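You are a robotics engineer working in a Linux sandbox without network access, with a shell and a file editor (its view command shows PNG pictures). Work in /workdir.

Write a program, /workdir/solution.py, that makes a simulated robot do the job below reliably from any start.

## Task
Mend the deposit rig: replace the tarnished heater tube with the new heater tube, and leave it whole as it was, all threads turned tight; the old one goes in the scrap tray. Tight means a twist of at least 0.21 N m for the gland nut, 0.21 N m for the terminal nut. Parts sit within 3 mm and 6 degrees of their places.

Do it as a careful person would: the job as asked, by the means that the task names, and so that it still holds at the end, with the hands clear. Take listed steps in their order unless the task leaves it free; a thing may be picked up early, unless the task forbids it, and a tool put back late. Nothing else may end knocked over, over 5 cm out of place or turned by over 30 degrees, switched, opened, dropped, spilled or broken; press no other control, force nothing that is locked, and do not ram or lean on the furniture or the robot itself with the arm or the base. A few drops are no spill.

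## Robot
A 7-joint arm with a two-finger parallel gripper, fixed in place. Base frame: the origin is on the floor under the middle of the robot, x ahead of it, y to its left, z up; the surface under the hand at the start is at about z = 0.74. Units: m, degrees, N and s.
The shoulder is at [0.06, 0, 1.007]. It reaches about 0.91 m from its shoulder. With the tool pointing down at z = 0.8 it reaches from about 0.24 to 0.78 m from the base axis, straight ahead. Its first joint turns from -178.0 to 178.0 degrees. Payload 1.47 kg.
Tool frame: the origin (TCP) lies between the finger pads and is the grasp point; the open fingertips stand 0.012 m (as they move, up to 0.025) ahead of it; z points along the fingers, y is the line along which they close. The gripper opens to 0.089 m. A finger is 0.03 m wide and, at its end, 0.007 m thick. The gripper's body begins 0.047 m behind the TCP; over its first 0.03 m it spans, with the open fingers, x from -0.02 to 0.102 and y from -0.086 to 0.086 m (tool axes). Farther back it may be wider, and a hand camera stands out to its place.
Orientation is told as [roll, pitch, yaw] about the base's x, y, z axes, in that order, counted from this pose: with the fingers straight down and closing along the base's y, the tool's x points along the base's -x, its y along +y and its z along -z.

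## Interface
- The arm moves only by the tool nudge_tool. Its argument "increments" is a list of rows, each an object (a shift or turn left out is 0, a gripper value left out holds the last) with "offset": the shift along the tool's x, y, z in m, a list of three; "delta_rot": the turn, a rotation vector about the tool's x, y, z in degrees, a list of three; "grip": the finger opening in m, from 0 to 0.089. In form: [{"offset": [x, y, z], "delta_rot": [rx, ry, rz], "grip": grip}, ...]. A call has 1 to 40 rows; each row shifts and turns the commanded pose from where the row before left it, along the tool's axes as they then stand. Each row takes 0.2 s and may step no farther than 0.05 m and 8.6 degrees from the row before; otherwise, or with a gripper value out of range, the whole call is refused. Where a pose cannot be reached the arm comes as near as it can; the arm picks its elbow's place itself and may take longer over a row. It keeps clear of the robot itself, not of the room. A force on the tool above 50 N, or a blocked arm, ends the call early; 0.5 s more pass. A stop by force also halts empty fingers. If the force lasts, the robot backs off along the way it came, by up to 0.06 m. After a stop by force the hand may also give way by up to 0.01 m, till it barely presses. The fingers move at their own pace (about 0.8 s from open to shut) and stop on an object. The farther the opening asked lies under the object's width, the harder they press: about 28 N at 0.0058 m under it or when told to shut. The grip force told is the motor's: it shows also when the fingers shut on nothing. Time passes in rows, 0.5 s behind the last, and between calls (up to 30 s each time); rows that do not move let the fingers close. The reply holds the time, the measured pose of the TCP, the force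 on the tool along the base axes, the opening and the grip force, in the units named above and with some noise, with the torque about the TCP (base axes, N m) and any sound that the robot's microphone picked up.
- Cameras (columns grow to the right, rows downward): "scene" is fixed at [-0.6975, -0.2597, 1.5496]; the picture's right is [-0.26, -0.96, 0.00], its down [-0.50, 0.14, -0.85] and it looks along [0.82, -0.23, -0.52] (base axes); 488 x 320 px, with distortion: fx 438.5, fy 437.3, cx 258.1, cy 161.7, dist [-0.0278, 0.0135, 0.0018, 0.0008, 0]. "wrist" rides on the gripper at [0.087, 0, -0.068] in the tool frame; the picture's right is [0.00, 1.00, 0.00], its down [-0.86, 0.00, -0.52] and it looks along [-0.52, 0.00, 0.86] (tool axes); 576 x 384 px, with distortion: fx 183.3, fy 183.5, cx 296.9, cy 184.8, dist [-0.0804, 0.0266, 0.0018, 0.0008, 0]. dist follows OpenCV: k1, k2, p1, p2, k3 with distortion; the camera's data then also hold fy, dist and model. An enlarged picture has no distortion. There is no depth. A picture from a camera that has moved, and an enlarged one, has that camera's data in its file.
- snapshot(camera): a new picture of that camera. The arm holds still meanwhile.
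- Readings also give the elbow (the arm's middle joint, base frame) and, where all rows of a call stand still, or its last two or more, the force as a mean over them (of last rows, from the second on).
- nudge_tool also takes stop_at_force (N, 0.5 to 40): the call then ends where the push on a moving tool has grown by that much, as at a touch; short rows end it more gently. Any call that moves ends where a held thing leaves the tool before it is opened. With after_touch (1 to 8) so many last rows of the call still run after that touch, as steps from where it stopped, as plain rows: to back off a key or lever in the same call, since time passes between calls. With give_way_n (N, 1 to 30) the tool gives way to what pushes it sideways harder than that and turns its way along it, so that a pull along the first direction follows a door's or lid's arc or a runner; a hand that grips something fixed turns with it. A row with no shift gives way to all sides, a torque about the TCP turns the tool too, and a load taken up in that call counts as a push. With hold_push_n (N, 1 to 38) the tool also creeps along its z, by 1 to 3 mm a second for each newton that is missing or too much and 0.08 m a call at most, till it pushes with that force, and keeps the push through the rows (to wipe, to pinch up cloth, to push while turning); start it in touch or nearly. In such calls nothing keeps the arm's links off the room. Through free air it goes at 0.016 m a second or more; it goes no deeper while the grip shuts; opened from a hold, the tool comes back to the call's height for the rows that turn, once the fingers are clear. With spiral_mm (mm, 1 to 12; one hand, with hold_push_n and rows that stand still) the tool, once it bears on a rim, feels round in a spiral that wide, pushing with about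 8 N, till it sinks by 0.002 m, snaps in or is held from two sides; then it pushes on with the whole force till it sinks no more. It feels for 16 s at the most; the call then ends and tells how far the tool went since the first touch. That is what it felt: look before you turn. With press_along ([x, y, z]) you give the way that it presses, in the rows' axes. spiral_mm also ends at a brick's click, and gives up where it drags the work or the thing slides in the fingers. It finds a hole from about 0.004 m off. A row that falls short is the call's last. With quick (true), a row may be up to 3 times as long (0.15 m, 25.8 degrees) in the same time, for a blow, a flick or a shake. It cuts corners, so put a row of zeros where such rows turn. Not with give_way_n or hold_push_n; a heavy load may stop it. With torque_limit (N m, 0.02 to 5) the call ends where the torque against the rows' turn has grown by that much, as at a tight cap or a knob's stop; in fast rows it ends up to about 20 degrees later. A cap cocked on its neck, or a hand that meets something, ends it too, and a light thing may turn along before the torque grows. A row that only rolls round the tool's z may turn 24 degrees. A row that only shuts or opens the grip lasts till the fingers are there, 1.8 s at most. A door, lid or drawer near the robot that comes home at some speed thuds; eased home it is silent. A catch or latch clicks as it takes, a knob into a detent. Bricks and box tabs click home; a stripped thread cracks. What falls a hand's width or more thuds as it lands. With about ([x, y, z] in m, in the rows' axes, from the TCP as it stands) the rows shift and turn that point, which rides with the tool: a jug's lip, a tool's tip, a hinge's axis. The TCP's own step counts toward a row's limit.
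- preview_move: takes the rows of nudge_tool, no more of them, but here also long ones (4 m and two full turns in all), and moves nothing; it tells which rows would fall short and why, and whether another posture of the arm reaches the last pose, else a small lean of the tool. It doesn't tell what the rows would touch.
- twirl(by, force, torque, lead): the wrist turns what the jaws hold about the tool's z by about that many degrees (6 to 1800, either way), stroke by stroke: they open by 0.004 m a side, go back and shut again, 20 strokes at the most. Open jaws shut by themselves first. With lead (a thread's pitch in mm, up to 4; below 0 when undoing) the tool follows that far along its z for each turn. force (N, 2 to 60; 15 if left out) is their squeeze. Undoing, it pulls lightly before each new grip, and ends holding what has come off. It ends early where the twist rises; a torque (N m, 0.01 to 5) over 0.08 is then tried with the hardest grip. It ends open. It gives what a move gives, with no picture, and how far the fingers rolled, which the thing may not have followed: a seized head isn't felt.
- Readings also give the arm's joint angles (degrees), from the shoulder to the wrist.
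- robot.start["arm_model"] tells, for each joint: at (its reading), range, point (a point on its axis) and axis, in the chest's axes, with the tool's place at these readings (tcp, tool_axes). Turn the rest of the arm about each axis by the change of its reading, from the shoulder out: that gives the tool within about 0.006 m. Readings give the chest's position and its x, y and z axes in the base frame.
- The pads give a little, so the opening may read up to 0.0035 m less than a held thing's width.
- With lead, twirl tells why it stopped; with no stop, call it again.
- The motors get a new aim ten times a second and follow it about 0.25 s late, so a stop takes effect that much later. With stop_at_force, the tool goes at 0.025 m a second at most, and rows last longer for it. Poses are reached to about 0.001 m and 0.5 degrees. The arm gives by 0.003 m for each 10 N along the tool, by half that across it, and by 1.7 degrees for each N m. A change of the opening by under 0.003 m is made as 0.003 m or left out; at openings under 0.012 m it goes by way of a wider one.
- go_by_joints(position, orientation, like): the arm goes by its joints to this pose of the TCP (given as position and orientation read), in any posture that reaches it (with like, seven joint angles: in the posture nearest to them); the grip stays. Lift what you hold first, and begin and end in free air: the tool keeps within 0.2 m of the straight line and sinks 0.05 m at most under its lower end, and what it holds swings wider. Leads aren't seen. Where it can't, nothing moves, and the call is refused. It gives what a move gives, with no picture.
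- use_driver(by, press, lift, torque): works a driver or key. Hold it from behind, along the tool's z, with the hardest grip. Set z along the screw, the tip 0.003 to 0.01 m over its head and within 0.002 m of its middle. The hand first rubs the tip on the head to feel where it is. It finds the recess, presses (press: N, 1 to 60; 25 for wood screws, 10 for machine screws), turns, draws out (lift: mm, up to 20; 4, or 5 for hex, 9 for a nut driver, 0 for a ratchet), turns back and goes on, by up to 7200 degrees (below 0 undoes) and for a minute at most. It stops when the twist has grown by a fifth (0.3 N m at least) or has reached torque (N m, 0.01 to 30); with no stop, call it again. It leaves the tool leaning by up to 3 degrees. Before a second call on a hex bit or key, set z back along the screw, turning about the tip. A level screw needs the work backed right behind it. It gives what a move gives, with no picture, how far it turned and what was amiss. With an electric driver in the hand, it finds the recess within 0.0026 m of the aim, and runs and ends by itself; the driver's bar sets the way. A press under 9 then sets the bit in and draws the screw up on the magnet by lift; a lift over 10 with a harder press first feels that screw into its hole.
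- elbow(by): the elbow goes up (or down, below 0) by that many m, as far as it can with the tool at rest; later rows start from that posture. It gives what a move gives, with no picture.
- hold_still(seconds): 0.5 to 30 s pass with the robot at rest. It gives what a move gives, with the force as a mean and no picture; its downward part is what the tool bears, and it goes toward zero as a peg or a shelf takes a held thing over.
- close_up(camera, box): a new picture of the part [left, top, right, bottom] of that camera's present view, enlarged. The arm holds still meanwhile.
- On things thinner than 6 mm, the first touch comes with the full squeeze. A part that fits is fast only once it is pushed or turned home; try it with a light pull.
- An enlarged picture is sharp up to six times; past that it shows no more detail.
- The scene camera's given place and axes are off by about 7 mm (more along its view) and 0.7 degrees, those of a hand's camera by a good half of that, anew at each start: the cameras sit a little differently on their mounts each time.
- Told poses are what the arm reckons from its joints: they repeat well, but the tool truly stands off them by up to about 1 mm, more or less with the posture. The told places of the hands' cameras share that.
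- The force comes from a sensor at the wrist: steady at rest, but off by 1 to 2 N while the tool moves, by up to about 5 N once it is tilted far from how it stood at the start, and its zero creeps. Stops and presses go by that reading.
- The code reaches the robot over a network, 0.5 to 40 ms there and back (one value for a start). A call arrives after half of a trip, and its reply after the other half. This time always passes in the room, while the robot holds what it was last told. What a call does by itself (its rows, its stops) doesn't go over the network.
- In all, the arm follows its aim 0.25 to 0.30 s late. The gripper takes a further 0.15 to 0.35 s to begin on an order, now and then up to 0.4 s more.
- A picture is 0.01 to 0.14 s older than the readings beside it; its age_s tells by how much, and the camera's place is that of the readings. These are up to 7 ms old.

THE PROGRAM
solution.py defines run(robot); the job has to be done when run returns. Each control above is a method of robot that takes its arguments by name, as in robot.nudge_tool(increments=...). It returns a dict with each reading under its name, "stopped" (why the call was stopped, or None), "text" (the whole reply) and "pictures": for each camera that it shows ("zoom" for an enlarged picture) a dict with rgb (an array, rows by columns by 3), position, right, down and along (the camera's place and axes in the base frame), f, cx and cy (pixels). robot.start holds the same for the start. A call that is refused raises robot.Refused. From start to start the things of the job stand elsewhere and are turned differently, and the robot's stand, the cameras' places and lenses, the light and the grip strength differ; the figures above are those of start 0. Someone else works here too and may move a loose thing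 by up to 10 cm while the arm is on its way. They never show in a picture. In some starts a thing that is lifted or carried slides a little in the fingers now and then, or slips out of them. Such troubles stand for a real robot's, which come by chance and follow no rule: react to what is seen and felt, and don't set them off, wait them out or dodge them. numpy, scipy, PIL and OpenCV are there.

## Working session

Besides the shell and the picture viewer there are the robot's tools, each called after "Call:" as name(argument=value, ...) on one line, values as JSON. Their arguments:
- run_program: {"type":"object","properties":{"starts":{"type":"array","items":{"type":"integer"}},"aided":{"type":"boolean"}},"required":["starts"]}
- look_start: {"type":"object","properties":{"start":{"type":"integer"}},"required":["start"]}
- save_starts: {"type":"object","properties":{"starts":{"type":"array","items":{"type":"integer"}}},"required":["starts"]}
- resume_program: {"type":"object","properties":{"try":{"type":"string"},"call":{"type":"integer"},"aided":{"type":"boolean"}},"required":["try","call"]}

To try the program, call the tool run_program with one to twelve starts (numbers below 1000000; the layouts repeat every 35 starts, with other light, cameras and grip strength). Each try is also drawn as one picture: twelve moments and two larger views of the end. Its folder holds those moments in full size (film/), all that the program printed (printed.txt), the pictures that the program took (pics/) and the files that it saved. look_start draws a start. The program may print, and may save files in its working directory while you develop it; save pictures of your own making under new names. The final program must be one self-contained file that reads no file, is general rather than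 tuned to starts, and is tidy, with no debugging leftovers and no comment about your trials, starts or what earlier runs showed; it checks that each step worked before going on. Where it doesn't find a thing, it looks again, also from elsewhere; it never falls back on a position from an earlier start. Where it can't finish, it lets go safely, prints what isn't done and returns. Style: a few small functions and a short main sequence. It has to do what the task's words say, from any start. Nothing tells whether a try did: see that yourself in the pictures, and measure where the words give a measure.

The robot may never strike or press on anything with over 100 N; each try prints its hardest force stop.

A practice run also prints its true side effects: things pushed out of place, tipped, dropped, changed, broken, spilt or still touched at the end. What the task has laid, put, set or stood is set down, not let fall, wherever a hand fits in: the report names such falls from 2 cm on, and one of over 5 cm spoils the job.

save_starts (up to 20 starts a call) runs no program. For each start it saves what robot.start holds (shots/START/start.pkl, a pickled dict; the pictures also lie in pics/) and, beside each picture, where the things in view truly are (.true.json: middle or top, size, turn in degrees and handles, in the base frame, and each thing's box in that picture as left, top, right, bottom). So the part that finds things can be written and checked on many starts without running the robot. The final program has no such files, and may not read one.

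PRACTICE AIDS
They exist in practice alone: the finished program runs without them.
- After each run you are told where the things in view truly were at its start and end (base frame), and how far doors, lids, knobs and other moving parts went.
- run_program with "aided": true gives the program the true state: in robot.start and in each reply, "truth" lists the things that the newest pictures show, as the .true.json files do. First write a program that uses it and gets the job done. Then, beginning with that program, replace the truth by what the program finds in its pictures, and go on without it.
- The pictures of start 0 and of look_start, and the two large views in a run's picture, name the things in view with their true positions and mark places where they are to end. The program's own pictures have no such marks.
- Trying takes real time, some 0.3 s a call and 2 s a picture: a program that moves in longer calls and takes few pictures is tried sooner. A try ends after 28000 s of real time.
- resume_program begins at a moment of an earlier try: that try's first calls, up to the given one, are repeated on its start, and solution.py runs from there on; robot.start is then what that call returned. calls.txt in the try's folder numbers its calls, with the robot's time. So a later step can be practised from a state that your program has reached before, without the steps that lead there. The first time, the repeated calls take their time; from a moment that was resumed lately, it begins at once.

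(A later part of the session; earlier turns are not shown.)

```bash
cd /workdir; sed -n 1,420p dev/p3_job.py
```

```text
# ---------------------------------------------------------------- the things on the bench

SPAN = 0.055                                # from the bore to the post
NECK_TOP = 0.8645
RIG_TOP = 0.915                             # of the tube and the stud
HOLDER_TOP = 0.784
PLATE_TOP = 0.748
TRAY_FLOOR = 0.744


@dataclass(eq=False)
class Part:
    name: str
    shape: object
    tint: object
    size: tuple                             # length, width, height
    waist: float                            # where the fingers take it, above its foot
    hold: float                             # height of the TCP above its foot, for a grip on the rig
    seat: float                             # height of its foot in the whole rig
    rest: float                             # ... and at most, when it has only been put on
    pitch: float = 0.0                      # of its thread, in mm
    home: object = None                     # where its foot belongs
    place: object = None                    # where its foot was last seen or left
    axes: object = None

    def middle(self):
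        return self.place + self.axes[:, 2] * self.size[2] / 2

    def across(self, way):
        """Its size along a direction."""
        return self.size[2 if abs(self.axes[:, 2] @ way) > 0.7 else 1]

    def raised(self):
        """Whether it is on the rig or in the holder."""
        return self.middle()[2] > 0.8

    def seated(self):
        return self.raised() and abs(self.place[2] - self.seat) < 0.0025

    def lying(self, spot, axes):
        """A copy of it that lies on that spot with these axes."""
        middle = spot + replace(self, axes=axes).across(UP) / 2 * UP
        return replace(self, place=middle - axes[:, 2] * self.size[2] / 2, axes=axes)

    def ways_to_lie(self, spot):
        if self.shape is BAR:
            ways = [turn('z', yaw) for yaw in range(0, 180, 3)] + [turn('xz', (90, yaw)) for yaw in range(0, 360, 3)]
        elif self.shape is TUBE:
            ways = [turn('yz', (90, yaw)) for yaw in range(0, 180, 2)]
        else:
            ways = [LEVEL, turn('y', 180)] + [turn('yz', (90, yaw)) for yaw in range(0, 360, 10)]
        return [(self.lying(spot, axes).place, axes) for axes in ways]

    def balls(self):
        length, width, height = self.size
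        way = self.axes[:, 0] * (length - width) + self.axes[:, 2] * max(0, height - width)
        return np.array([(*(self.middle() + way * k), width / 2) for k in np.linspace(-0.5, 0.5, 17)])


def outline_of(length, width):
    return [(x, y) for x in np.linspace(-length / 2, length / 2, 23) for y in np.linspace(-width / 2, width / 2, 11)
            if abs(x) > 0.49 * length or abs(y) > 0.49 * width]


def room_round(part, obstacles):
    """The least gap between a part and the obstacles, as seen from above."""
    own, others = part.balls().T[:, :, None], np.vstack(obstacles).T[:, None]
    return np.min(apart(own, others) - own[3] - others[3])


def awkwardness(tcp, axes, width, obstacles):
    """0 where the hand, open round something that wide, keeps clear of all else and the arm gets there with ease."""
    finger = width / 2 + 0.015
    boxes = [((-0.016, -finger, -0.02), (0.016, finger, FINGERTIPS)),
             ((-0.02, -finger - 0.03, -0.05), (0.02, finger + 0.03, -0.005)),
             ((-0.04, -0.065, -0.09), (0.11, 0.065, -0.047)),
             ((-0.05, -0.06, -0.35), (0.11, 0.06, -0.09))]
    low, high = np.array(boxes).transpose(1, 0, 2)[:, :, None]
    gaps = [0.012 - overreach(tcp + 0.04 * UP, axes), apart(tcp - 0.25 * axes[:, 2], SHOULDER) - 0.22]
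    for balls in obstacles:
        local = (balls[:, :3] - tcp) @ axes
        gaps.append(np.min(np.linalg.norm(local - np.clip(local, low, high), axis=2) - balls[:, 3]))
    wound_up = max(0, abs(wrap(camera_side(axes) - bearing(tcp))) - 130)
    return 2 * wound_up + sum(8000 * max(0, 0.012 - gap) + 100000 * max(0, 0.002 - gap) for gap in gaps)


class Bench:
    """What is known of the rig and the things round it."""

    def __init__(self):
        self.nut = Part('terminal nut', NUT, RED, (0.028, 0.028, 0.017), 0.012, 0.028, 0.900, 0.911, 1.25)
        self.bar = Part('bus bar', BAR, COPPER, (0.134, 0.022, 0.010), 0.005, 0.0265, 0.890, 0.894)
        self.gland = Part('gland nut', GLAND, BRASS, (0.030, 0.030, 0.025), 0.012, 0.033, 0.855, 0.864, 1.5)
        self.bush = Part('insulator bush', BUSH, TEAL, (0.015, 0.015, 0.017), 0.012, 0.0345, 0.857, 0.862)
        self.old = Part('tarnished tube', TUBE, None, (0.006, 0.006, 0.161), 0.143, 0.146, 0.754, 0.775)
        self.new = Part('new tube', TUBE, None, (0.006, 0.006, 0.161), 0.143, 0.146, 0.754, 0.775)
        self.parts = [self.nut, self.bar, self.gland, self.bush, self.old, self.new]
        self.bore = self.yaw = self.tray = self.holder = None

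    def set_rig(self, post, bore):
        self.bore, self.yaw = at_height(bore, TABLE), heading(post - bore)
        for part in self.parts:
            part.home = at_height(post if part in (self.nut, self.bar) else bore, part.seat)

    def at(self, along, left, z=TABLE):
        """A point told from the bore: along the bar towards the post, and to the left of that."""
        return at_height(self.bore + turn('z', self.yaw) @ [along, left, 0], z)

    def within(self, point, along, left):
        u, v, _ = (point - self.bore) @ turn('z', self.yaw)
        return along[0] < u < along[1] and abs(v) < left

    def side_for(self, lean):
        """The camera's side at which a hand with that lean gets at the rig."""
        return self.yaw if abs(lean) < 40 else bearing(self.bore) + 145 + 90 * np.sign(lean)

    def sockets(self):
        return [self.holder.place + self.holder.axes @ [along, 0, 0.004] for along in (-0.024, 0.024)]

    def over_tray(self, point):
        return (np.abs((point - self.tray.place) @ self.tray.axes)[:2] < (0.107, 0.047)).all()

    def on_floor(self, point):
        """The spot under a point: on the rig's base plate, in the tray or on the table."""
        if self.within(point, (-0.04, 0.1), 0.05):
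            return at_height(point, PLATE_TOP)
        return at_height(point, TRAY_FLOOR if self.over_tray(point) else TABLE)

    def obstacles(self, but):
        """All that is in the way, but for one part, each thing as an array of balls (x, y, z, radius)."""
        tray, holder = self.tray, self.holder
        things = [
            [(*self.at(along, left, z), 0.012) for z in np.arange(0.75, 0.91, 0.01)
             for along, left, top in ((0, 0, 0.855), (SPAN, 0, 0.905), (0, 0.02, 0.83), (0, 0.04, 0.85)) if z < top],
            [(*self.at(x + 0.03, y, PLATE_TOP - 0.005), 0.003) for x, y in outline_of(0.134, 0.094)],
            [(*(tray.place + tray.axes @ [x, y, 0.018]), 0.004) for x, y in outline_of(0.214, 0.094)],
            [(*(holder.place + holder.axes @ [x, y, z]), 0.008) for x, y in outline_of(0.08, 0.044)
             for z in (0.008, 0.022, 0.036)],
            [(*self.at(0.39, left, 0.83), 0.12) for left in np.arange(-0.3, 0.31, 0.05)]]      # the leaflet
        return [np.array(thing) for thing in things] + [part.balls() for part in self.parts if part is not but]


# ---------------------------------------------------------------- the hand and what it holds

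Plan = namedtuple('Plan', 'cost part tcp axes ready')


def upright_lean(top):
    """The hand's lean at which a held part stands upright, if its top points that way in the tool's frame."""
    return np.degrees(np.arctan2(-top[0], -top[2]))


class Hand:
    """Takes, carries and lets go of parts.

    `offset` and `attitude` are the held part's pose in the tool's frame. `setting` is how the tool has to stand
    to set it down on the table, or None for a tube that can only go back in the holder.
    """

    def __init__(self, arm, camera):
        self.arm, self.camera = arm, camera
        self.part = self.offset = self.attitude = self.width = self.setting = None

    def reach_for(self, part, tcp, axes):
        """Lowers the open fingers round a part."""
        self.arm.grip(part.across(axes[:, 1]) + 0.016)
        self.arm.travel(tcp + 0.04 * UP, axes)
        if not self.arm.go(tcp, step=0.01, touch=5) and self.arm.tcp[2] > tcp[2] + 0.007:
            raise Trouble(f'the fingers met something at the {part.name}')

    def take(self, part, tcp, axes, setting):
        self.reach_for(part, tcp, axes)
        self.arm.grip(0.0)
        self.note(part, setting)

    def note(self, part, setting):
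        """Notes how a part sits in the fingers that have closed on it."""
        tool = self.arm.axes
        self.part, self.width, self.setting = part, part.across(tool[:, 1]), setting
        top = tool.T @ part.axes[:, 2]
        self.attitude = turn('x', -90 * np.sign(top[1])) if abs(top[1]) > 0.7 else turn('y', upright_lean(top) + 180)
        middle = tool.T @ (part.middle() - self.arm.tcp) * [1, 0, 1]
        self.offset = middle - self.attitude[:, 2] * part.size[2] / 2
        self.make_sure()

    def holds(self):
        return self.part is not None and -0.003 < self.arm.width - self.width < 0.01

    def make_sure(self):
        if not self.holds():
            raise Trouble(f'the {self.part.name} is not in the fingers')

    def pose(self):
        return self.arm.tcp + self.arm.axes @ self.offset, self.arm.axes @ self.attitude

    def lean(self):
        return upright_lean(self.attitude[:, 2])

    def measure(self):
        """Looks how the held part sits in the fingers now; a tube is seen end-on, so it is taken as it was gripped."""
        part, pads = self.part, np.array([0, 0, 0.015])
        if part.shape is TUBE:
            return
        view = self.camera.look(part.shape, [self.pose()], 0.012)
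        tool = view.tool
        poses = [(view.tcp + tool @ (pads + turn('y', tilt) @ (self.offset - pads)),
                  tool @ turn('y', tilt) @ self.attitude) for tilt in range(-15, 16, 3)]
        fit = search(view, part.shape, poses, 0.014, tool.T[[0, 2]])
        fit = refine(view, part.shape, fit, (4, 1, 4, 0.3, 3, 0.3), tool, part.waist)
        log('      hold', view.n, part.name, fit.score, 'was', self.offset * 1000, 'is', tool.T @ (fit.place - view.tcp) * 1000, 'z', tool.T @ fit.axes[:, 2], fit.place, true(part.name))  # DEV
        if fit.score < SEEN:
            raise Trouble(f'the {part.name} is not seen in the fingers')
        self.offset, self.attitude = tool.T @ (fit.place - view.tcp), tool.T @ fit.axes

    def laying(self, spot, side):
        """The plan to set the held part down on that spot, with the camera on that side."""
        axes = turn('z', side) @ self.setting
        part = self.part.lying(spot, axes @ self.attitude)
        return Plan(0, part, part.place - axes @ self.offset, axes, False)

    def bring(self, foot, axes, **how):
        self.arm.go(foot - axes @ self.offset, axes, **how)
        self.make_sure()

    def lift(self, height):
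        """Draws the held part straight up until its foot is that high; one that is caught is left where it is."""
        rise = height - self.pose()[0][2]
        if rise > 0 and not self.arm.go(self.arm.aim + rise * UP, step=0.01, touch=15):
            name = self.part.name
            self.let_go()
            raise Trouble(f'the {name} does not come up')

    def carry(self, foot, axes):
        hanging = max(0.025, *(-(pose @ self.offset)[2] for pose in (axes, self.arm.aim_axes)))
        self.arm.travel(foot - axes @ self.offset, axes, RIG_TOP + 0.018 + hanging)

    def lower(self, foot, axes):
        """Lowers the held part until it, or a finger, bears on something."""
        self.bring(foot - 0.012 * UP, axes, step=0.003, touch=3)
        log('      lowered', self.part.name, self.pose()[0])  # DEV

    def let_go(self):
        part, self.part = self.part, None
        part.place, part.axes = self.pose()
        self.arm.grip(self.arm.width + 0.012)
        self.arm.go(self.arm.aim + 0.04 * UP, step=0.02)


def grips(part, floor, for_rig):
    """The ways to take a part that lies on that floor. A ready one lets it be put on the rig without a regrip."""
    top, standing = part.axes[:, 2], abs(part.axes[2, 2]) > 0.7
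    if part.shape is BAR:
        sides = heading(part.axes[:, 0]) + np.array([0, 180])
    else:
        sides = np.arange(0, 360, 15) if standing else heading(top) + np.arange(0, 360, 180 if part.shape is TUBE else 30)
    shifts = np.linspace(-1, 1, 5) * max(0.007, max(part.size) / 2 - 0.025)
    gap = -0.001 if part.shape is TUBE else 0.0045 if part.shape is BUSH and top[2] > 0.7 else 0.0015
    for side, lean, shift in product(sides, (0, 8, 17, -17, 30, -30, -45), shifts):
        axes, way = hand(side, lean), towards(side)
        if part.shape is TUBE and shift * (top @ way) < 0:
            part = part.lying(floor, part.axes @ turn('y', 180))
            top = part.axes[:, 2]
        tips = at_height(part.middle() + shift * way, floor[2] + gap + 0.015 * abs(axes[2, 0]))
        off_waist = abs(shift - (part.waist - part.size[2] / 2) * (top @ way))
        on_rig = upright_lean(axes.T @ top)
        ready = for_rig and abs(top @ axes[:, 1]) < 0.1 and abs(on_rig) < 76 and off_waist < 0.024
        if ready:
            cost = abs(lean) + on_rig / 10 + 2000 * off_waist
        elif top[2] < -0.7:
            cost = 150 + abs(lean - 8) + 2000 * abs(shift - 0.007)
        else:
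            cost = 150 + abs(lean) + 500 * abs(shift) + 60 * abs((top @ way) * (top @ axes[:, 1]))
        yield Plan(cost, part, tips - FINGERTIPS * axes[:, 2], axes, ready)


def setting_for(part, axes):
    """How the tool is to stand to set a part down again: as it took it, or so that one on its head or edge topples."""
    if part.axes[2, 2] < -0.7:
        return hand(0, -62)
    if part.shape is BAR and part.axes[2, 2] < 0.7:
        return hand(0) @ turn('x', 35)
    return turn('z', -camera_side(axes)) @ axes


# ---------------------------------------------------------------- finding things

class Finder:
    """Looks for things with the hand camera and notes them on the bench."""

    def __init__(self, arm, camera, bench):
        self.arm, self.camera, self.bench = arm, camera, bench

    def rig_candidates(self):
        guesses = [g for picture in self.arm.robot.start['pictures'].values() for g in rig_guesses(View(picture))]
        spots = [place for score, place, _ in sorted(guesses, key=lambda g: -g[0]) if score > 3]
        for spot in spots + [SHOULDER + 0.55 * towards(side) for side in (0, -45, 45, -90, 90)]:
            self.arm.unfold(at_height(spot - 0.1 * towards(bearing(spot)), 1.1))
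            for score, place, yaw in rig_guesses(self.camera.overview()):
                log('rig guess', score, place, yaw)  # DEV
                if score > 2:
                    yield at_height(place, self.bench.nut.seat), yaw

    def rig(self):
        for post, yaw in self.rig_candidates():
            self.arm.go(at_height(post, 1.04), hand(bearing(post)))
            poses = [(post + rise * UP, LEVEL) for rise in (-0.008, 0, 0.008)]
            nut = self.camera.sight(NUT, poses, 0.03, RED, (15, 15, 15, 0, 0, 0))
            if nut:
                return self.measure_rig(at_height(nut.place, post[2]), yaw)
        raise Trouble('the rig was not found')

    def measure_rig(self, post, yaw):
        arm, camera, bench = self.arm, self.camera, self.bench
        views = []
        for side, z in ((0, 1.02), (-100, 1.02), (-100, 0.95), (0, 0.95), (100, 0.95), (100, 1.02)):
            arm.go(at_height(post, z), hand(bearing(post) + side))
            views.append(camera.look(NUT, [(post, LEVEL)], 0.02))
        post = camera.calibrate(views, NUT, post)
        poses = [(at_height(post, bench.bar.seat), turn('z', yaw + k)) for k in range(-30, 31, 2)]
        bar = camera.sight(BAR, poses, 0.002, COPPER)
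        if not bar:
            raise Trouble('the bus bar was not found')
        bench.set_rig(post, post - SPAN * bar.axes[:, 0])
        for part in bench.parts:
            part.place, part.axes = part.home, bar.axes

    def tray(self, setting=hand(0)):
        """Looks for the tray near where it was or should be, and then farther round."""
        bench = self.bench
        _, place, axes = bench.tray or (0, bench.at(0.04, -0.25), turn('z', bench.yaw - 90))
        for along, left, reach, spread in ((0, -0.15, 0.01, 3), (0, -0.15, 0.12, 45), (-0.08, -0.22, 0.12, 90)):
            self.arm.travel(bench.at(along, left, 1.0), turn('z', bench.yaw - 90) @ setting)
            poses = [(place, turn('z', k) @ axes) for k in range(-spread, spread + 1, 3)]
            tray = self.camera.sight(TRAY, poses, reach)
            log('tray', true('scrap tray'))  # DEV
            if tray and tray.score > CLEAR:
                bench.tray = tray
                return
        raise Trouble('the scrap tray was not found')

    def holder(self):
        """Finds the holder, and tells whether the new tube stands in it."""
        bench = self.bench
        for along, left in ((0.02, 0.14), (-0.1, 0.25), (0.1, 0.25)):
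            self.arm.travel(bench.at(along, left, 1.04), hand(bench.yaw), 1.04)
            for patch in self.camera.overview().patches(BLUE, TABLE + 0.03, 0.008):
                if apart(patch, bench.at(0.05, 0.15)) > 0.3:
                    continue
                self.arm.go(at_height(patch, TRAVEL), hand(bearing(patch)))
                poses = [(at_height(patch, TABLE), turn('z', yaw)) for yaw in range(0, 180, 4)]
                holder = self.camera.sight(HOLDER, poses, 0.025, BLUE)
                log('holder', patch, true('heater tube holder'))  # DEV
                if holder:
                    bench.holder = holder
                    return self.sight(bench.new, TUBE_TOP, [(socket, LEVEL) for socket in bench.sockets()], 0.006)
        raise Trouble('the holder was not found')

    def sight(self, part, shape, poses, reach, leeway=(2, 2, 0, 0, 0, 0)):
        fit = self.camera.sight(shape, poses, reach, part.tint, leeway)
        log('   seen', part.name, fit and fit.place, true(part.name))  # DEV
        if fit:
            part.place, part.axes = fit.place, fit.axes
        return fit

    def on_rig(self, part):
        """Looks whether a part is on the rig, seated or higher up."""
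        shape, highest = (TUBE_TOP, 0.8) if part.shape is TUBE else (part.shape, RIG_TOP + 0.002)
        leeway = (0.5, 0.5, 2, 0, 0, 2) if part.shape is BAR else (2, 2, 2, 0, 0, 0)
        for low, high in ((part.seat - 0.003, part.rest + 0.002), (part.rest, highest)):
            self.arm.travel(at_height(part.home, max(0.95, high + part.size[2] + 0.03)), hand(self.bench.yaw))
            poses = [(at_height(part.home, z), turn('z', self.bench.yaw)) for z in np.arange(low, high, 0.002)]
            fit = self.sight(part, shape, poses, 0.003, leeway)
            if fit:
                return fit
        return None

    def near(self, part, point, side):
        """Looks whether a part lies near that point, any way up; twice if it is off the middle of the search."""
        self.arm.travel(at_height(point, TRAVEL), hand(self.bench.yaw + side))
        for _ in range(2):
            fit = self.sight(part, part.shape, part.ways_to_lie(self.bench.on_floor(point)), 0.02, (3, 3, 1, 1, 1, 5))
            if not fit or apart(part.middle(), point) < 0.012:
                break
            point = part.middle()
        return fit

    def hints(self, part, spot, side):
        """Looks over the bench round that spot for what might be the part."""
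        bench = self.bench
        self.arm.travel(at_height(spot, 1.0), hand(bench.yaw + side))
        view = self.camera.overview()
        if part.shape is TUBE:
            hints = [hint for hint in view.streaks(TABLE + 0.003, part.size[2])
                     if part is bench.old or apart(hint, bench.old.middle()) > 0.03]
        else:
            hints = view.patches(part.tint, TABLE + 0.01, part.size[0] * part.size[1])
        hints = [hint for hint in hints if apart(hint, spot) < 0.3 and bench.within(hint, (-0.32, 0.22), 0.6)]
        log('   hints', view.n, np.array(hints[:4]), true(part.name))  # DEV
        return hints[:4]

    def sightings(self, part):
        """Looks for a part where it was last known to be, then on the rig, then all over the bench."""
        last = part.middle()
        if not part.raised():
            yield self.near(part, last, -90 if part.shape is TUBE else 0)
        yield self.on_rig(part)
        spots = [self.bench.at(*spot) for spot in ((-0.14, -0.1), (0.03, -0.3), (-0.08, 0.22), (0.08, 0))]
        for spot, side in product([last] + spots, (-90, 90)):
            for hint in self.hints(part, spot, side):
                yield self.near(part, hint, side)

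    def part(self, part):
        """Finds a part that may have been moved or may have fallen."""
        best = Fit(0, part.place, part.axes)
        for fit in filter(None, self.sightings(part)):
            best = max(best, fit, key=lambda fit: fit.score)
            if best.score > (CLEAR if part.tint else CLEAR + 0.08):
                break
```

```bash
cd /workdir; sed -n 420,680p dev/p3_job.py; cat dev/x_drop.py; cat dev/build.py; cat dev/brief.sh
```

```text
                break
        _, part.place, part.axes = best
        if not best.score:
            raise Trouble(f'the {part.name} was not found')


# ---------------------------------------------------------------- the job

class Job:
    def __init__(self, robot):
        self.arm = Arm(robot)
        self.camera = HandCamera(self.arm)
        self.bench = Bench()
        self.hand = Hand(self.arm, self.camera)
        self.find = Finder(self.arm, self.camera, self.bench)
        self.tried = []

    def easiest(self, plans, obstacles):
        """The plan with the most room for the hand, and if possible one that has not been tried before."""
        def cost(plan):
            tried = sum(apart(plan.tcp, old.tcp) < 0.006 and np.abs(plan.axes - old.axes).max() < 0.2
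                        for old in self.tried)
            swing = abs(wrap(camera_side(plan.axes) - self.bench.yaw))
            return (plan.cost + 100 * tried + swing / 20
                    + awkwardness(plan.tcp, plan.axes, plan.part.across(plan.axes[:, 1]), obstacles))
        plan = min(plans, key=cost)
        log('      plan', round(cost(plan)), round(plan.cost), 'uv', np.round((plan.tcp - self.bench.bore) @ turn('z', self.bench.yaw), 3)[:2], 'side', round(wrap(camera_side(plan.axes) - self.bench.yaw)), 'lean', round(np.degrees(np.arcsin(-plan.axes[2, 0]))), 'top', round(plan.part.axes[2, 2]), 'ready' * int(plan.ready))  # DEV
        self.tried.append(plan)
        return plan

    # ------------------------------------------------------------ taking and setting down

    def unscrew(self, part):
        self.hand.reach_for(part, part.place + part.hold * UP, hand(self.bench.yaw))
        if 'come off' not in self.arm.twirl(by=-1500, lead=-part.pitch):
            raise Trouble(f'the {part.name} has not come off its thread')
        part.place = at_height(part.place, self.arm.tcp[2] - part.hold)
        self.hand.note(part, hand(0))

    def tighten(self, part):
        self.hand.reach_for(part, at_height(part.home, part.place[2] + part.hold), hand(self.bench.yaw))
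        if 'torque asked for' not in self.arm.twirl(by=1800, lead=part.pitch, torque=0.3):
            raise Trouble(f'the {part.name} has not come tight')

    def take_from_rig(self, part):
        if part.pitch and part.place[2] < part.rest + 0.003:
            self.unscrew(part)
        elif part.shape is TUBE:
            axes = hand(self.bench.side_for(60), 60)
            self.hand.take(part, part.place + part.waist * UP - 0.018 * axes[:, 2], axes, hand(0, -30))
        else:
            self.hand.take(part, part.place + part.hold * UP, hand(self.bench.yaw), hand(0))
        self.hand.lift(RIG_TOP + 0.015)

    def take_from_holder(self, tube):
        """Takes the tube with the hand as upright as the arm's reach allows."""
        tcp = tube.place + tube.hold * UP
        leans = [hand(bearing(tcp), lean) for lean in range(0, -31, -3)]
        self.hand.take(tube, tcp, min(leans, key=lambda axes: max(0, overreach(tcp + 0.055 * UP, axes))), None)
        self.hand.lift(HOLDER_TOP + 0.012)

    def take_from_table(self, part):
        """Takes a part that lies about, and tells whether it can go on the rig as it is held."""
        bench = self.bench
        obstacles = bench.obstacles(part)
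        for_rig = part is not bench.old and (part.shape is not TUBE or room_round(part, obstacles) > 0.004)
        plan = self.easiest(grips(part, bench.on_floor(part.middle()), for_rig), obstacles)
        part.place, part.axes = plan.part.place, plan.part.axes
        self.hand.take(part, plan.tcp, plan.axes, setting_for(part, plan.axes))
        self.hand.lift(self.hand.pose()[0][2] + 0.02)
        return plan.ready

    def set_down(self):
        """Sets the held part on a free spot of the table."""
        bench, held = self.bench, self.hand
        obstacles, now, plans = bench.obstacles(held.part), camera_side(self.arm.aim_axes), []
        for along, left, swing in product((-0.14, -0.2), np.arange(-0.38, 0.25, 0.035), range(-135, 181, 45)):
            plan = held.laying(bench.at(along, left), now + swing)
            cramped = max(0, 0.04 - room_round(plan.part, obstacles))
            wound_up = max(0, abs(self.arm.roll_after(plan.tcp, swing)) - 150)
            cost = 100 * apart(plan.tcp, bench.at(-0.05, -0.14)) + abs(swing) / 10 + 10000 * cramped + 10 * wound_up
            plans.append(plan._replace(cost=cost))
        plan = self.easiest(plans, obstacles)
        held.carry(plan.part.place + 0.035 * UP, plan.axes)
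        held.lower(plan.part.place, plan.axes)
        held.let_go()

    def fetch(self, part):
        """Ends with the part in the hand, ready to be put on; one that lies badly is first laid out better."""
        for _ in range(6):
            if part.raised():
                return self.take_from_rig(part)
            if self.take_from_table(part):
                return
            self.set_down()
            self.find.part(part)
        raise Trouble(f'the {part.name} could not be taken upright')

    def put_on(self, mouth, seat):
        """Lowers the held part past the mouth, where it enters, towards its seat, and leaves it where it rests."""
        held, part = self.hand, self.hand.part
        side = self.bench.side_for(held.lean())
        held.carry(mouth + 0.018 * UP, hand(side, held.lean()))
        held.measure()
        axes = hand(side, held.lean())
        mouth = mouth + AIM_OFF  # DEV
        held.bring(mouth + 0.004 * UP, axes)
        entered = min(part.rest + 0.015 * abs(axes[2, 0]), mouth[2] - 0.003)
        for _ in range(4):
            foot = held.pose()[0]
            held.lower(seat if foot[2] < mouth[2] - 0.005 else at_height(foot, seat[2]), axes)
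            if held.pose()[0][2] < entered:
                return held.let_go()
            self.arm.feel()
        raise Trouble(f'the {part.name} does not go on')

    def lay_in_tray(self):
        bench, held = self.bench, self.hand
        self.find.tray(held.setting)
        plan = held.laying(at_height(bench.tray.place, TRAY_FLOOR), heading(bench.tray.axes[:, 0]))
        for height in (0.1, 0.035):
            held.bring(plan.part.place + height * UP, plan.axes)
        held.lower(plan.part.place, plan.axes)
        held.let_go()

    def in_tray(self, tube):
        self.find.part(tube)
        if tube.raised():
            return False
        self.find.tray()
        return all(self.bench.over_tray(tube.middle() + k * tube.axes[:, 2]) for k in (-0.078, 0.078))

    def free_hand(self):
        """Puts away what is still held after a mishap, or notes that it is lost, and brings the hand up."""
        arm, bench, held = self.arm, self.bench, self.hand
        arm.rest()
        self.camera.overview()  # DEV
        if held.holds():
            held.lift(RIG_TOP + 0.015 if bench.within(arm.tcp, (-0.04, 0.1), 0.04) else held.pose()[0][2] + 0.005)
            if held.setting is None:
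                socket = min(bench.sockets(), key=lambda socket: apart(socket, SHOULDER))
                self.put_on(at_height(socket, HOLDER_TOP), socket)
            else:
                self.set_down()
        elif held.part:
            fallen = held.part.lying(bench.on_floor(arm.tcp), turn('y', 90))
            held.part.place, held.part.axes, held.part = fallen.place, fallen.axes, None
        arm.grip(min(arm.width + 0.016, 0.06))
        arm.go(at_height(arm.aim, max(arm.aim[2], TRAVEL)))

    # ------------------------------------------------------------ the steps

    def survey(self):
        if self.bench.bore is None:
            self.find.rig()
        self.find.tray()
        if not self.find.holder():
            raise Trouble('the new tube was not found')

    def take_off(self, part):
        bench = self.bench
        self.find.part(part)
        if part.pitch and part.seated():
            part.home = at_height(part.place, part.seat)
            bench.set_rig(bench.nut.home, bench.gland.home)
        if part.raised():
            self.take_from_rig(part)
            self.set_down()

    def scrap_old_tube(self):
        tube = self.bench.old
        if not self.in_tray(tube):
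            (self.take_from_rig if tube.raised() else self.take_from_table)(tube)
            self.lay_in_tray()
            if not self.in_tray(tube):
                raise Trouble('the tarnished tube is not in the tray')

    def fit_new_tube(self):
        tube = self.bench.new
        if self.find.holder():
            self.take_from_holder(tube)
        else:
            self.find.part(tube)
            if tube.seated():
                return
            self.fetch(tube)
        self.put_on(at_height(tube.home, NECK_TOP), tube.home)
        if not (self.find.on_rig(tube) and tube.seated()):
            raise Trouble('the new tube is not seated')

    def put_back(self, part):
        self.find.part(part)
        if not part.seated():
            self.fetch(part)
            self.put_on(at_height(self.bench.new.place if part is self.bench.bush else part.home, RIG_TOP), part.home)
        if part.pitch:
            self.tighten(part)
        if not (self.find.on_rig(part) and part.seated()):
            raise Trouble(f'the {part.name} is not seated')


AIM_OFF = np.zeros(3)  # DEV
def steps(job):
    bench = job.bench
    parts = [bench.nut, bench.bar, bench.gland, bench.bush]
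    return ([('find the rig, the tray and the new tube', job.survey)]
            + [(f'take off the {part.name}', partial(job.take_off, part)) for part in parts]
            + [('put the tarnished tube in the scrap tray', job.scrap_old_tube), ('fit the new tube', job.fit_new_tube)]
            + [(f'put back the {part.name}', partial(job.put_back, part)) for part in reversed(parts)])


def attempt(job, step):
    """Tries a step a few times; True once it has worked."""
    for again in range(TRIES):
        try:
            if again:
                job.free_hand()
            step()
            return True
        except (Trouble, job.arm.robot.Refused) as trouble:
            print(f'Mishap: {trouble}.')
            log('TROUBLE', trouble)  # DEV
        finally:  # DEV
            dump()  # DEV
    return False


def run(robot):
    robot = Counted(robot)  # DEV
    job = Job(robot)
    first = resume(job)  # DEV
    todo = steps(job)
    for done, (name, step) in enumerate(todo):
        if done < first: continue  # DEV
        save(job, done, name)  # DEV
        if not attempt(job, step):
            print('Not done:', '; '.join(name for name, _ in todo[done:]))
            break
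    else:
        print('The rig is mended.')
    with suppress(Trouble, robot.Refused):
        job.free_hand()


# ---- forced drops (dev harness)
import random
P_DROP = 0.7
_run, _attempt = run, attempt
ARMED = {'rows': None, 'job': None}
def _nudge(self, **kw):
    job = ARMED['job']
    rows = kw['increments']
    if job and ARMED['rows'] is not None and job.hand.part is not None and 'offset' in rows[0] and kw.get('stop_at_force') in (None, 15):
        k = ARMED['rows']
        if k < len(rows):
            ARMED['rows'] = None
            rows = [dict(r) for r in rows[:k + 2]]
            rows[k]['grip'] = job.hand.part.size[1] + 0.010
            self.calls += 2
            self.r.nudge_tool(increments=rows)
            job.arm.restart(self.r.nudge_tool(increments=[{'grip': 0.0}]))
            u = (job.arm.tcp - job.bench.bore) @ turn('z', job.bench.yaw)
            log('DROP', job.hand.part.name, 'at uv', u[:2], 'z', job.arm.tcp[2])
            raise Trouble('forced drop')
        ARMED['rows'] = k - len(rows)
    self.calls += 1
    return self.r.nudge_tool(**kw)
Counted.nudge_tool = _nudge
def attempt(job, step):
    ARMED['job'] = job
    ARMED['rows'] = random.randint(2, 22) if random.random() < P_DROP else None
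    return _attempt(job, step)
def run(robot):
    random.seed(int(sum(robot.start['joint angles']) * 1000 + robot.start['pictures']['wrist']['rgb'].sum()) + SEED)
    _run(robot)
SEED = 0
import sys,re
mode=sys.argv[1] if len(sys.argv)>1 else 'dev'
src=''.join(open(f'/workdir/dev/{n}.py').read() for n in ('p1_motion','p2_vision','p3_job'))
if mode=='final':
    src=''.join(l for l in src.splitlines(True) if not l.rstrip().endswith('# DEV')).replace("def read(self, reply, what=''):","def read(self, reply):")
for extra in sys.argv[2:]: src+=open(extra).read()
open('/workdir/solution.py','w').write(src)
#!/bin/bash
# brief.sh RUN [start] : short story of each try
for d in /workdir/runs/$1_start${2:-*}; do echo "######## $d"; grep -E '^(=====|TROUBLE|DROP|      plan|      lowered)' $d/log.txt | sed -E 's/===== ([0-9]+) .* call ([0-9]+) t (.*)/=\1(c\2 t\3)/; s/^ +//; s/TROUBLE forced drop//; s/lowered [a-z ]+\[[^,]*,[^,]*, ([0-9.]+)\]/low \1/; s/awkward/awk/' | tr '\n' ';' | sed 's/;=/\n=/g; s/;;/;/g' | grep -E 'DROP|TROUBLE'; tail -1 $d/printed.txt; done
```

```bash
cd /workdir; grep -v '^   \.' runs/028_start15/log.txt | cut -c1-260 | sed -n 1,200p
```

```text
===== 0 find the rig, the tray and the new tube call 1 t 1.0
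rig guess 3.6045065 [0.614, 0.018, 0.74] 6.8609
      sight 1 0.7653 0.9505 [0.6124, 0.0237, 0.8959] z [0.0, 0.0, 1.0] yaw 0.0
calibrate [3.3792, -0.2296, -4.4754, 0.7242, 2.7772, 0.7791, 614.9572, 20.0355] [0.76, 0.76, 0.81, 0.78, 0.81, 0.79] [-0.0, 0.1, -0.7, -0.0, -0.1, -0.2, 0.0, 0.1, 0.1, 0.0, -0.1, 0.3, -0.0, 0.0, 0.2, 0.0, -0.1, 0.0]
      sight 8 0.6227 0.7882 [0.615, 0.0202, 0.89] z [0.0, 0.0, 1.0] yaw -0.4832
      sight 9 0.7036 None [0.6003, -0.2305, 0.74] z [0.0, 0.0, 1.0] yaw -90.2455
tray [[0.6, -0.23, 0.751], [0.74, 0.762], -90.0, 0]
      sight 11 0.7462 0.8905 [0.7358, 0.1118, 0.74] z [0.0, 0.0, 1.0] yaw 128.198
holder [0.7335, 0.1112, 0.77] [[0.735, 0.112, 0.762], [0.74, 0.784], -51.0, 0]
      sight 12 0.7104 None [0.7502, 0.0928, 0.744] z [0.0, 0.0, 1.0] yaw 0.0
   seen new tube [0.7502, 0.0928, 0.744] [[0.75, 0.093, 0.824], [0.744, 0.905], -51.0, 0]
===== 1 take off the terminal nut call 42 t 73.3
      sight 13 0.7711 0.952 [0.6152, 0.0202, 0.9004] z [0.0, 0.0, 1.0] yaw -0.4832
   seen terminal nut [0.6152, 0.0202, 0.9004] [[0.615, 0.02, 0.908], [0.9, 0.917], 0.0, 0]
      plan 22 18 uv [-0.14, -0.135] side 76 lean 0 top 1 
DROP terminal nut at uv [-0.1071, -0.1128] z 0.9604
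TROUBLE forced drop
      sight 15 0.153 0.0351 [0.4335, -0.1147, 0.7541] z [-0.1595, 0.9872, -0.0049] yaw -81.5667
   seen terminal nut None [[0.615, 0.02, 0.939], [0.93, 0.947], 169.0, 1]
      sight 16 0.2422 0.002 [0.6165, 0.0206, 0.8985] z [0.0, 0.0, 1.0] yaw -0.3516
   seen terminal nut None [[0.615, 0.02, 0.939], [0.93, 0.947], 169.0, 1]
      sight 17 0.2447 0.0 [0.6104, 0.0169, 0.9148] z [0.0, 0.0, 1.0] yaw -0.3516
   seen terminal nut None [[0.615, 0.02, 0.939], [0.93, 0.947], 169.0, 1]
   hints 18 [[0.4133, -0.1283, 0.75]] [[0.615, 0.02, 0.939], [0.93, 0.947], 169.0, 1]
      sight 19 0.7366 0.93 [0.4132, -0.1286, 0.7568] z [-0.0043, 0.0022, -1.0] yaw -174.6179
   seen terminal nut [0.4132, -0.1286, 0.7568] [[0.615, 0.02, 0.939], [0.93, 0.947], 169.0, 1]
===== 2 take off the bus bar call 81 t 319.9
      sight 20 0.7274 0.7391 [0.6156, 0.0203, 0.8908] z [0.0, 0.0, 1.0] yaw -0.5265
   seen bus bar [0.6156, 0.0203, 0.8908] [[0.615, 0.02, 0.895], [0.89, 0.9], 0.0, 0]
      plan 13 13 uv [-0.14, -0.24] side 0 lean 0 top 1 
DROP bus bar at uv [-0.1406, -0.24] z 0.959
TROUBLE forced drop
      sight 22 0.8447 0.9469 [0.4281, -0.2333, 0.7392] z [0.0118, -0.0055, 0.9999] yaw -0.2365
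   seen bus bar [0.4281, -0.2333, 0.7392] [[0.615, 0.02, 0.895], [0.89, 0.9], 0.0, 0]
      sight 23 0.8413 0.9493 [0.4285, -0.233, 0.7402] z [0.0016, -0.0214, 0.9998] yaw -0.2121
   seen bus bar [0.4285, -0.233, 0.7402] [[0.615, 0.02, 0.895], [0.89, 0.9], 0.0, 0]
===== 3 take off the gland nut call 103 t 366.7
      sight 24 0.7079 0.8998 [0.5597, 0.0198, 0.8542] z [0.0, 0.0, 1.0] yaw -0.3516
   seen gland nut [0.5597, 0.0198, 0.8542] [[0.56, 0.02, 0.867], [0.855, 0.88], 0.0, 0]
      plan 22 16 uv [-0.14, -0.066] side 110 lean 0 top 1 
DROP gland nut at uv [-0.1395, -0.0666] z 0.9036
TROUBLE forced drop
      sight 26 0.1091 0.0 [0.409, -0.0579, 0.755] z [-0.7739, -0.6333, -0.0001] yaw 39.1302
   seen gland nut None [[0.56, 0.02, 0.867], [0.855, 0.88], 0.0, 0]
      sight 27 0.172 0.0408 [0.5647, 0.0199, 0.8567] z [0.0, 0.0, 1.0] yaw 0.3696
   seen gland nut None [[0.56, 0.02, 0.867], [0.855, 0.88], 0.0, 0]
      sight 28 0.1577 0.0785 [0.5642, 0.019, 0.8692] z [0.0, 0.0, 1.0] yaw 0.3696
   seen gland nut None [[0.56, 0.02, 0.867], [0.855, 0.88], 0.0, 0]
   hints 29 [[0.3569, -0.0713, 0.75], [0.5486, -0.2145, 0.75]] [[0.56, 0.02, 0.867], [0.855, 0.88], 0.0, 0]
      sight 30 0.741 0.8721 [0.3582, -0.0724, 0.7397] z [0.001, -0.0057, 1.0] yaw 6.0033
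   seen gland nut [0.3582, -0.0724, 0.7397] [[0.56, 0.02, 0.867], [0.855, 0.88], 0.0, 0]
===== 4 take off the insulator bush call 147 t 693.5
      sight 31 0.6567 0.7434 [0.56, 0.02, 0.8569] z [0.0, 0.0, 1.0] yaw 0.3696
   seen insulator bush [0.56, 0.02, 0.8569] None
DROP insulator bush at uv [0.0002, 0.0002] z 0.9553
TROUBLE forced drop
      sight 33 0.5184 0.0 [0.5776, 0.0217, 0.7482] z [0.0168, -0.0006, 0.9999] yaw 0.005
   seen insulator bush None None
      sight 34 0.6593 0.7335 [0.5598, 0.0201, 0.8569] z [0.0, 0.0, 1.0] yaw 0.3696
   seen insulator bush [0.5598, 0.0201, 0.8569] None
      plan 12 12 uv [-0.14, -0.065] side 0 lean 0 top 1 
      lowered insulator bush [0.42, -0.0471, 0.7398]
===== 5 put the tarnished tube in the scrap tray call 179 t 737.5
      sight 35 0.7669 None [0.5612, 0.02, 0.7557] z [0.0, 0.0, 1.0] yaw 0.3696
   seen tarnished tube [0.5612, 0.02, 0.7557] [[0.56, 0.02, 0.834], [0.754, 0.915], 0.0, 0]
DROP tarnished tube at uv [-0.0068, -0.0132] z 0.9469
TROUBLE forced drop
      sight 37 0.369 None [0.529, -0.0527, 0.7509] z [0.2091, 0.9779, -0.0047] yaw -101.3868
   seen tarnished tube None [[0.56, 0.02, 0.834], [0.754, 0.915], 0.0, 0]
      sight 38 0.77 None [0.562, 0.0201, 0.756] z [0.0, 0.0, 1.0] yaw 0.3696
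   seen tarnished tube [0.562, 0.0201, 0.756] [[0.56, 0.02, 0.834], [0.754, 0.915], 0.0, 0]
      sight 39 0.8799 None [0.6018, -0.2321, 0.74] z [0.0, 0.0, 1.0] yaw -90.3472
tray [[0.6, -0.23, 0.751], [0.74, 0.762], -90.0, 0]
      lowered tarnished tube [0.6019, -0.3115, 0.7573]
      sight 40 0.7772 None [0.6043, -0.313, 0.7466] z [0.0106, 0.9999, -0.0079] yaw -90.5159
   seen tarnished tube [0.6043, -0.313, 0.7466] [[0.56, 0.02, 0.834], [0.754, 0.915], 0.0, 0]
      sight 41 0.7032 None [0.6001, -0.2305, 0.74] z [0.0, 0.0, 1.0] yaw -90.2041
tray [[0.6, -0.23, 0.751], [0.74, 0.762], -90.0, 0]
===== 6 fit the new tube call 231 t 819.3
      sight 43 0.7531 0.8715 [0.736, 0.1118, 0.74] z [0.0, 0.0, 1.0] yaw 128.1635
holder [0.7329, 0.1113, 0.77] [[0.735, 0.112, 0.762], [0.74, 0.784], -51.0, 0]
      sight 44 0.7033 None [0.7504, 0.0927, 0.744] z [0.0, 0.0, 1.0] yaw 0.0
   seen new tube [0.7504, 0.0927, 0.744] [[0.75, 0.093, 0.824], [0.744, 0.905], -51.0, 0]
DROP new tube at uv [0.0007, 0.0004] z 1.0268
TROUBLE forced drop
      sight 47 0.8208 0.8719 [0.736, 0.1118, 0.74] z [0.0, 0.0, 1.0] yaw 128.1354
holder [0.7323, 0.1115, 0.77] [[0.735, 0.112, 0.762], [0.74, 0.784], -51.0, 0]
      sight 48 0.1792 None [0.7437, 0.0924, 0.744] z [0.0, 0.0, 1.0] yaw 0.0
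   seen new tube None [[0.75, 0.093, 0.824], [0.744, 0.905], -51.0, 0]
      sight 49 0.4831 None [0.517, -0.0338, 0.7508] z [0.3085, 0.9499, -0.0495] yaw -94.5668
   seen new tube [0.517, -0.0338, 0.7508] [[0.75, 0.093, 0.824], [0.744, 0.905], -51.0, 0]
      sight 50 0.4876 None [0.5401, -0.0323, 0.7508] z [0.1362, 0.9907, -0.0057] yaw -97.066
   seen new tube [0.5401, -0.0323, 0.7508] [[0.75, 0.093, 0.824], [0.744, 0.905], -51.0, 0]
      sight 51 0.7114 None [0.5606, 0.0195, 0.7546] z [0.0, 0.0, 1.0] yaw 0.3696
   seen new tube [0.5606, 0.0195, 0.7546] [[0.75, 0.093, 0.824], [0.744, 0.905], -51.0, 0]
===== 7 put back the insulator bush call 277 t 878.8
      sight 52 0.7298 0.8421 [0.4207, -0.0475, 0.7397] z [0.0025, 0.0046, 1.0] yaw 2.2642
   seen insulator bush [0.4207, -0.0475, 0.7397] None
      plan 1 0 uv [-0.139, -0.066] side 15 lean 0 top 1 ready
DROP insulator bush at uv [-0.1395, -0.0666] z 0.9639
TROUBLE forced drop
      sight 54 0.08 0.0 [0.3984, -0.0705, 0.7475] z [0.3338, 0.9426, -0.0004] yaw -109.5739
   seen insulator bush None None
      sight 55 0.5362 0.0 [0.5636, 0.0197, 0.8538] z [0.0, 0.0, 1.0] yaw 0.3696
   seen insulator bush None None
      sight 56 0.4091 0.0 [0.56, 0.0203, 0.8569] z [0.0, 0.0, 1.0] yaw 0.3696
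   seen insulator bush None None
   hints 57 [[0.4406, 0.0491, 0.75]] None
      sight 58 0.7734 0.6572 [0.4362, 0.0422, 0.7475] z [0.1599, 0.9868, -0.0264] yaw -93.7688
   seen insulator bush [0.4362, 0.0422, 0.7475] None
      plan 14 10 uv [-0.12, 0.042] side 80 lean 17 top 0 ready
      hold 59 insulator bush 0.746 was [-11.2964, 0.0, 27.4813] is [-11.1924, 0.5462, 27.5686] z [0.9527, -0.0348, -0.302] [0.5606, 0.0191, 0.934] None
      lowered insulator bush [0.5604, 0.0201, 0.863]
      sight 60 0.6484 0.8767 [0.5598, 0.0205, 0.8565] z [0.0, 0.0, 1.0] yaw 0.3696
   seen insulator bush [0.5598, 0.0205, 0.8565] None
===== 8 put back the gland nut call 336 t 963.6
      sight 61 0.7039 0.9424 [0.3587, -0.0718, 0.7398] z [0.0038, -0.0011, 1.0] yaw 4.8752
   seen gland nut [0.3587, -0.0718, 0.7398] [[0.56, 0.02, 0.867], [0.855, 0.88], 0.0, 0]
      plan 0 0 uv [-0.202, -0.09] side 0 lean 0 top 1 ready
      hold 62 gland nut 0.7956 was [-0.3674, 0.0, 25.9017] is [-1.1184, 0.0273, 25.9213] z [0.004, -0.0014, -1.0] [0.5592, 0.0199, 0.933] [[0.56, 0.02, 0.867], [0.855, 0.88], 0.0, 0]
DROP gland nut at uv [0.001, -0.0001] z 0.9444
TROUBLE forced drop
      sight 64 0.5211 0.2121 [0.5413, 0.0341, 0.7631] z [-0.1716, -0.9849, -0.0239] yaw 85.4957
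   seen gland nut None [[0.56, 0.02, 0.867], [0.855, 0.88], 0.0, 0]
      sight 65 0.6757 0.9046 [0.5598, 0.02, 0.8605] z [0.0, 0.0, 1.0] yaw 0.3696
   seen gland nut [0.5598, 0.02, 0.8605] [[0.56, 0.02, 0.867], [0.855, 0.88], 0.0, 0]
      hold 66 gland nut 0.8103 was [-0.0732, 0.0, 33.0004] is [-0.5255, -0.0599, 34.1856] z [0.0106, 0.0054, -0.9999] [0.5592, 0.02, 0.931] [[0.56, 0.02, 0.867], [0.855, 0.88], 0.0, 0]
      lowered gland nut [0.5595, 0.02, 0.861]
      sight 67 0.7005 0.9052 [0.5598, 0.0203, 0.8545] z [0.0, 0.0, 1.0] yaw 0.3696
   seen gland nut [0.5598, 0.0203, 0.8545] [[0.56, 0.02, 0.867], [0.855, 0.88], 0.0, 0]
===== 9 put back the bus bar call 387 t 1229.1
      sight 68 0.8463 0.9516 [0.4284, -0.2331, 0.7392] z [0.0142, -0.0154, 0.9998] yaw -0.2661
   seen bus bar [0.4284, -0.2331, 0.7392] [[0.615, 0.02, 0.895], [0.89, 0.9], 0.0, 0]
      plan 0 0 uv [-0.133, -0.252] side -1 lean 0 top 1 ready
DROP bus bar at uv [0.0349, -0.028] z 0.9609
TROUBLE forced drop
      sight 70 0.668 0.0 [0.5926, -0.0235, 0.7589] z [-0.0027, -0.9975, 0.0709] yaw -0.1425
   seen bus bar None [[0.615, 0.02, 0.895], [0.89, 0.9], 0.0, 0]
      sight 71 0.3731 0.2624 [0.6106, 0.0197, 0.8948] z [0.0, 0.0, 1.0] yaw -0.5922
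   seen bus bar None [[0.615, 0.02, 0.895], [0.89, 0.9], 0.0, 0]
      sight 72 0.3698 0.2493 [0.6115, 0.0197, 0.9029] z [0.0, 0.0, 1.0] yaw -0.2695
   seen bus bar None [[0.615, 0.02, 0.895], [0.89, 0.9], 0.0, 0]
   hints 73 [[0.5983, -0.1112, 0.75], [0.628, 0.0786, 0.75]] [[0.615, 0.02, 0.895], [0.89, 0.9], 0.0, 0]
      sight 74 0.8628 0.9779 [0.5985, -0.1102, 0.7404] z [0.0028, 0.007, 1.0] yaw 1.0382
   seen bus bar [0.5985, -0.1102, 0.7404] [[0.615, 0.02, 0.895], [0.89, 0.9], 0.0, 0]
      plan 728 0 uv [0.038, -0.13] side 1 lean 0 top 1 ready
TROUBLE the fingers met something at the bus bar
      sight 76 0.8538 0.9496 [0.5991, -0.1091, 0.7394] z [0.0063, -0.0036, 1.0] yaw 0.902
   seen bus bar [0.5991, -0.1091, 0.7394] [[0.615, 0.02, 0.895], [0.89, 0.9], 0.0, 0]
      plan 743 15 uv [0.031, -0.129] side 1 lean -17 top 1 ready
      hold 77 bus bar 0.7864 was [-2.4556, 0.0, 34.036] is [-2.1102, -1.5046, 32.8882] z [0.2901, 0.0001, -0.957] [0.6156, 0.0222, 0.9324] [[0.615, 0.02, 0.895], [0.89, 0.9], 0.0, 0]
      lowered bus bar [0.6161, 0.0203, 0.8908]
      sight 78 0.4441 0.74 [0.6146, 0.0175, 0.8895] z [0.0, 0.0, 1.0] yaw 0.2574
   seen bus bar None [[0.615, 0.02, 0.895], [0.89, 0.9], 0.0, 0]
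      sight 79 0.4312 0.8165 [0.6173, 0.0178, 0.8979] z [0.0, 0.0, 1.0] yaw 0.2535
   seen bus bar None [[0.615, 0.02, 0.895], [0.89, 0.9], 0.0, 0]
TROUBLE the bus bar is not seated
      sight 81 0.4664 0.7359 [0.6144, 0.0174, 0.889] z [0.0, 0.0, 1.0] yaw 0.4027
   seen bus bar [0.6144, 0.0174, 0.889] [[0.615, 0.02, 0.895], [0.89, 0.9], 0.0, 0]
   hints 82 [[0.6095, 0.0897, 0.75], [0.5613, 0.0172, 0.75]] [[0.615, 0.02, 0.895], [0.89, 0.9], 0.0, 0]
      sight 83 0.5436 0.018 [0.5892, 0.076, 0.751] z [-0.1618, -0.9796, -0.1191] yaw -9.221
   seen bus bar None [[0.615, 0.02, 0.895], [0.89, 0.9], 0.0, 0]
      sight 84 0.6922 0.0492 [0.5509, 0.0228, 0.7589] z [-0.9976, -0.0531, 0.0439] yaw -86.9456
   seen bus bar None [[0.615, 0.02, 0.895], [0.89, 0.9], 0.0, 0]
   hints 85 [[0.6089, -0.0493, 0.75]] [[0.615, 0.02, 0.895], [0.89, 0.9], 0.0, 0]
      sight 86 0.4454 0.1037 [0.624, -0.0597, 0.7513] z [0.9286, 0.3708, 0.0156] yaw 111.7576
   seen bus bar None [[0.615, 0.02, 0.895], [0.89, 0.9], 0.0, 0]
   hints 87 [[0.564, 0.0197, 0.75]] [[0.615, 0.02, 0.895], [0.89, 0.9], 0.0, 0]
      sight 88 0.7102 0.0522 [0.5508, 0.0229, 0.7589] z [-0.9936, -0.1074, 0.0337] yaw -83.8406
   seen bus bar None [[0.615, 0.02, 0.895], [0.89, 0.9], 0.0, 0]
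   hints 89 [] [[0.615, 0.02, 0.895], [0.89, 0.9], 0.0, 0]
   hints 90 [] [[0.615, 0.02, 0.895], [0.89, 0.9], 0.0, 0]
   hints 91 [] [[0.615, 0.02, 0.895], [0.89, 0.9], 0.0, 0]
   hints 92 [] [[0.615, 0.02, 0.895], [0.89, 0.9], 0.0, 0]
   hints 93 [] [[0.615, 0.02, 0.895], [0.89, 0.9], 0.0, 0]
   hints 94 [[0.5927, 0.0903, 0.75]] [[0.615, 0.02, 0.895], [0.89, 0.9], 0.0, 0]
      sight 95 0.5781 0.0199 [0.5845, 0.0769, 0.7511] z [-0.164, -0.9793, -0.119] yaw -9.3753
   seen bus bar None [[0.615, 0.02, 0.895], [0.89, 0.9], 0.0, 0]
   hints 96 [[0.5911, -0.0499, 0.75]] [[0.615, 0.02, 0.895], [0.89, 0.9], 0.0, 0]
      sight 97 0.536 0.1995 [0.5809, -0.0734, 0.7509] z [-0.9945, -0.0561, 0.089] yaw -86.7762
   seen bus bar None [[0.615, 0.02, 0.895], [0.89, 0.9], 0.0, 0]
      sight 98 0.4689 0.7367 [0.6144, 0.0173, 0.8892] z [0.0, 0.0, 1.0] yaw 0.5327
   seen bus bar [0.6144, 0.0173, 0.8892] [[0.615, 0.02, 0.895], [0.89, 0.9], 0.0, 0]
===== 10 put back the terminal nut call 537 t 1500.0
      sight 99 0.7526 0.9654 [0.4142, -0.1277, 0.7569] z [-0.0004, 0.0037, -1.0] yaw 178.3238
   seen terminal nut [0.4142, -0.1277, 0.7569] [[0.615, 0.02, 0.939], [0.93, 0.947], 169.0, 1]
      plan 150 150 uv [-0.136, -0.147] side 0 lean 8 top -1 
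      plan 15 15 uv [-0.155, -0.24] side 0 lean -62 top 0 
DROP terminal nut at uv [-0.1554, -0.2406] z 0.8967
TROUBLE forced drop
      sight 101 0.0572 0.0 [0.4061, -0.2039, 0.754] z [0.8651, -0.5017, 0.0004] yaw -30.1259
   seen terminal nut None [[-1.918, -1.129, 0.013], [-0.005, 0.031], -18.0, 90]
      sight 102 0.2195 0.0 [0.6151, 0.0166, 0.9133] z [0.0, 0.0, 1.0] yaw 0.3696
   seen terminal nut None [[-1.918, -1.129, 0.013], [-0.005, 0.031], -18.0, 90]
      sight 103 0.2068 0.0 [0.6185, 0.0236, 0.9179] z [0.0, 0.0, 1.0] yaw 0.3696
   seen terminal nut None [[-1.918, -1.129, 0.013], [-0.005, 0.031], -18.0, 90]
   hints 104 [] [[-1.918, -1.129, 0.013], [-0.005, 0.031], -18.0, 90]
   hints 105 [] [[-1.918, -1.129, 0.013], [-0.005, 0.031], -18.0, 90]
   hints 106 [] [[-1.918, -1.129, 0.013], [-0.005, 0.031], -18.0, 90]
   hints 107 [] [[-1.918, -1.129, 0.013], [-0.005, 0.031], -18.0, 90]
```

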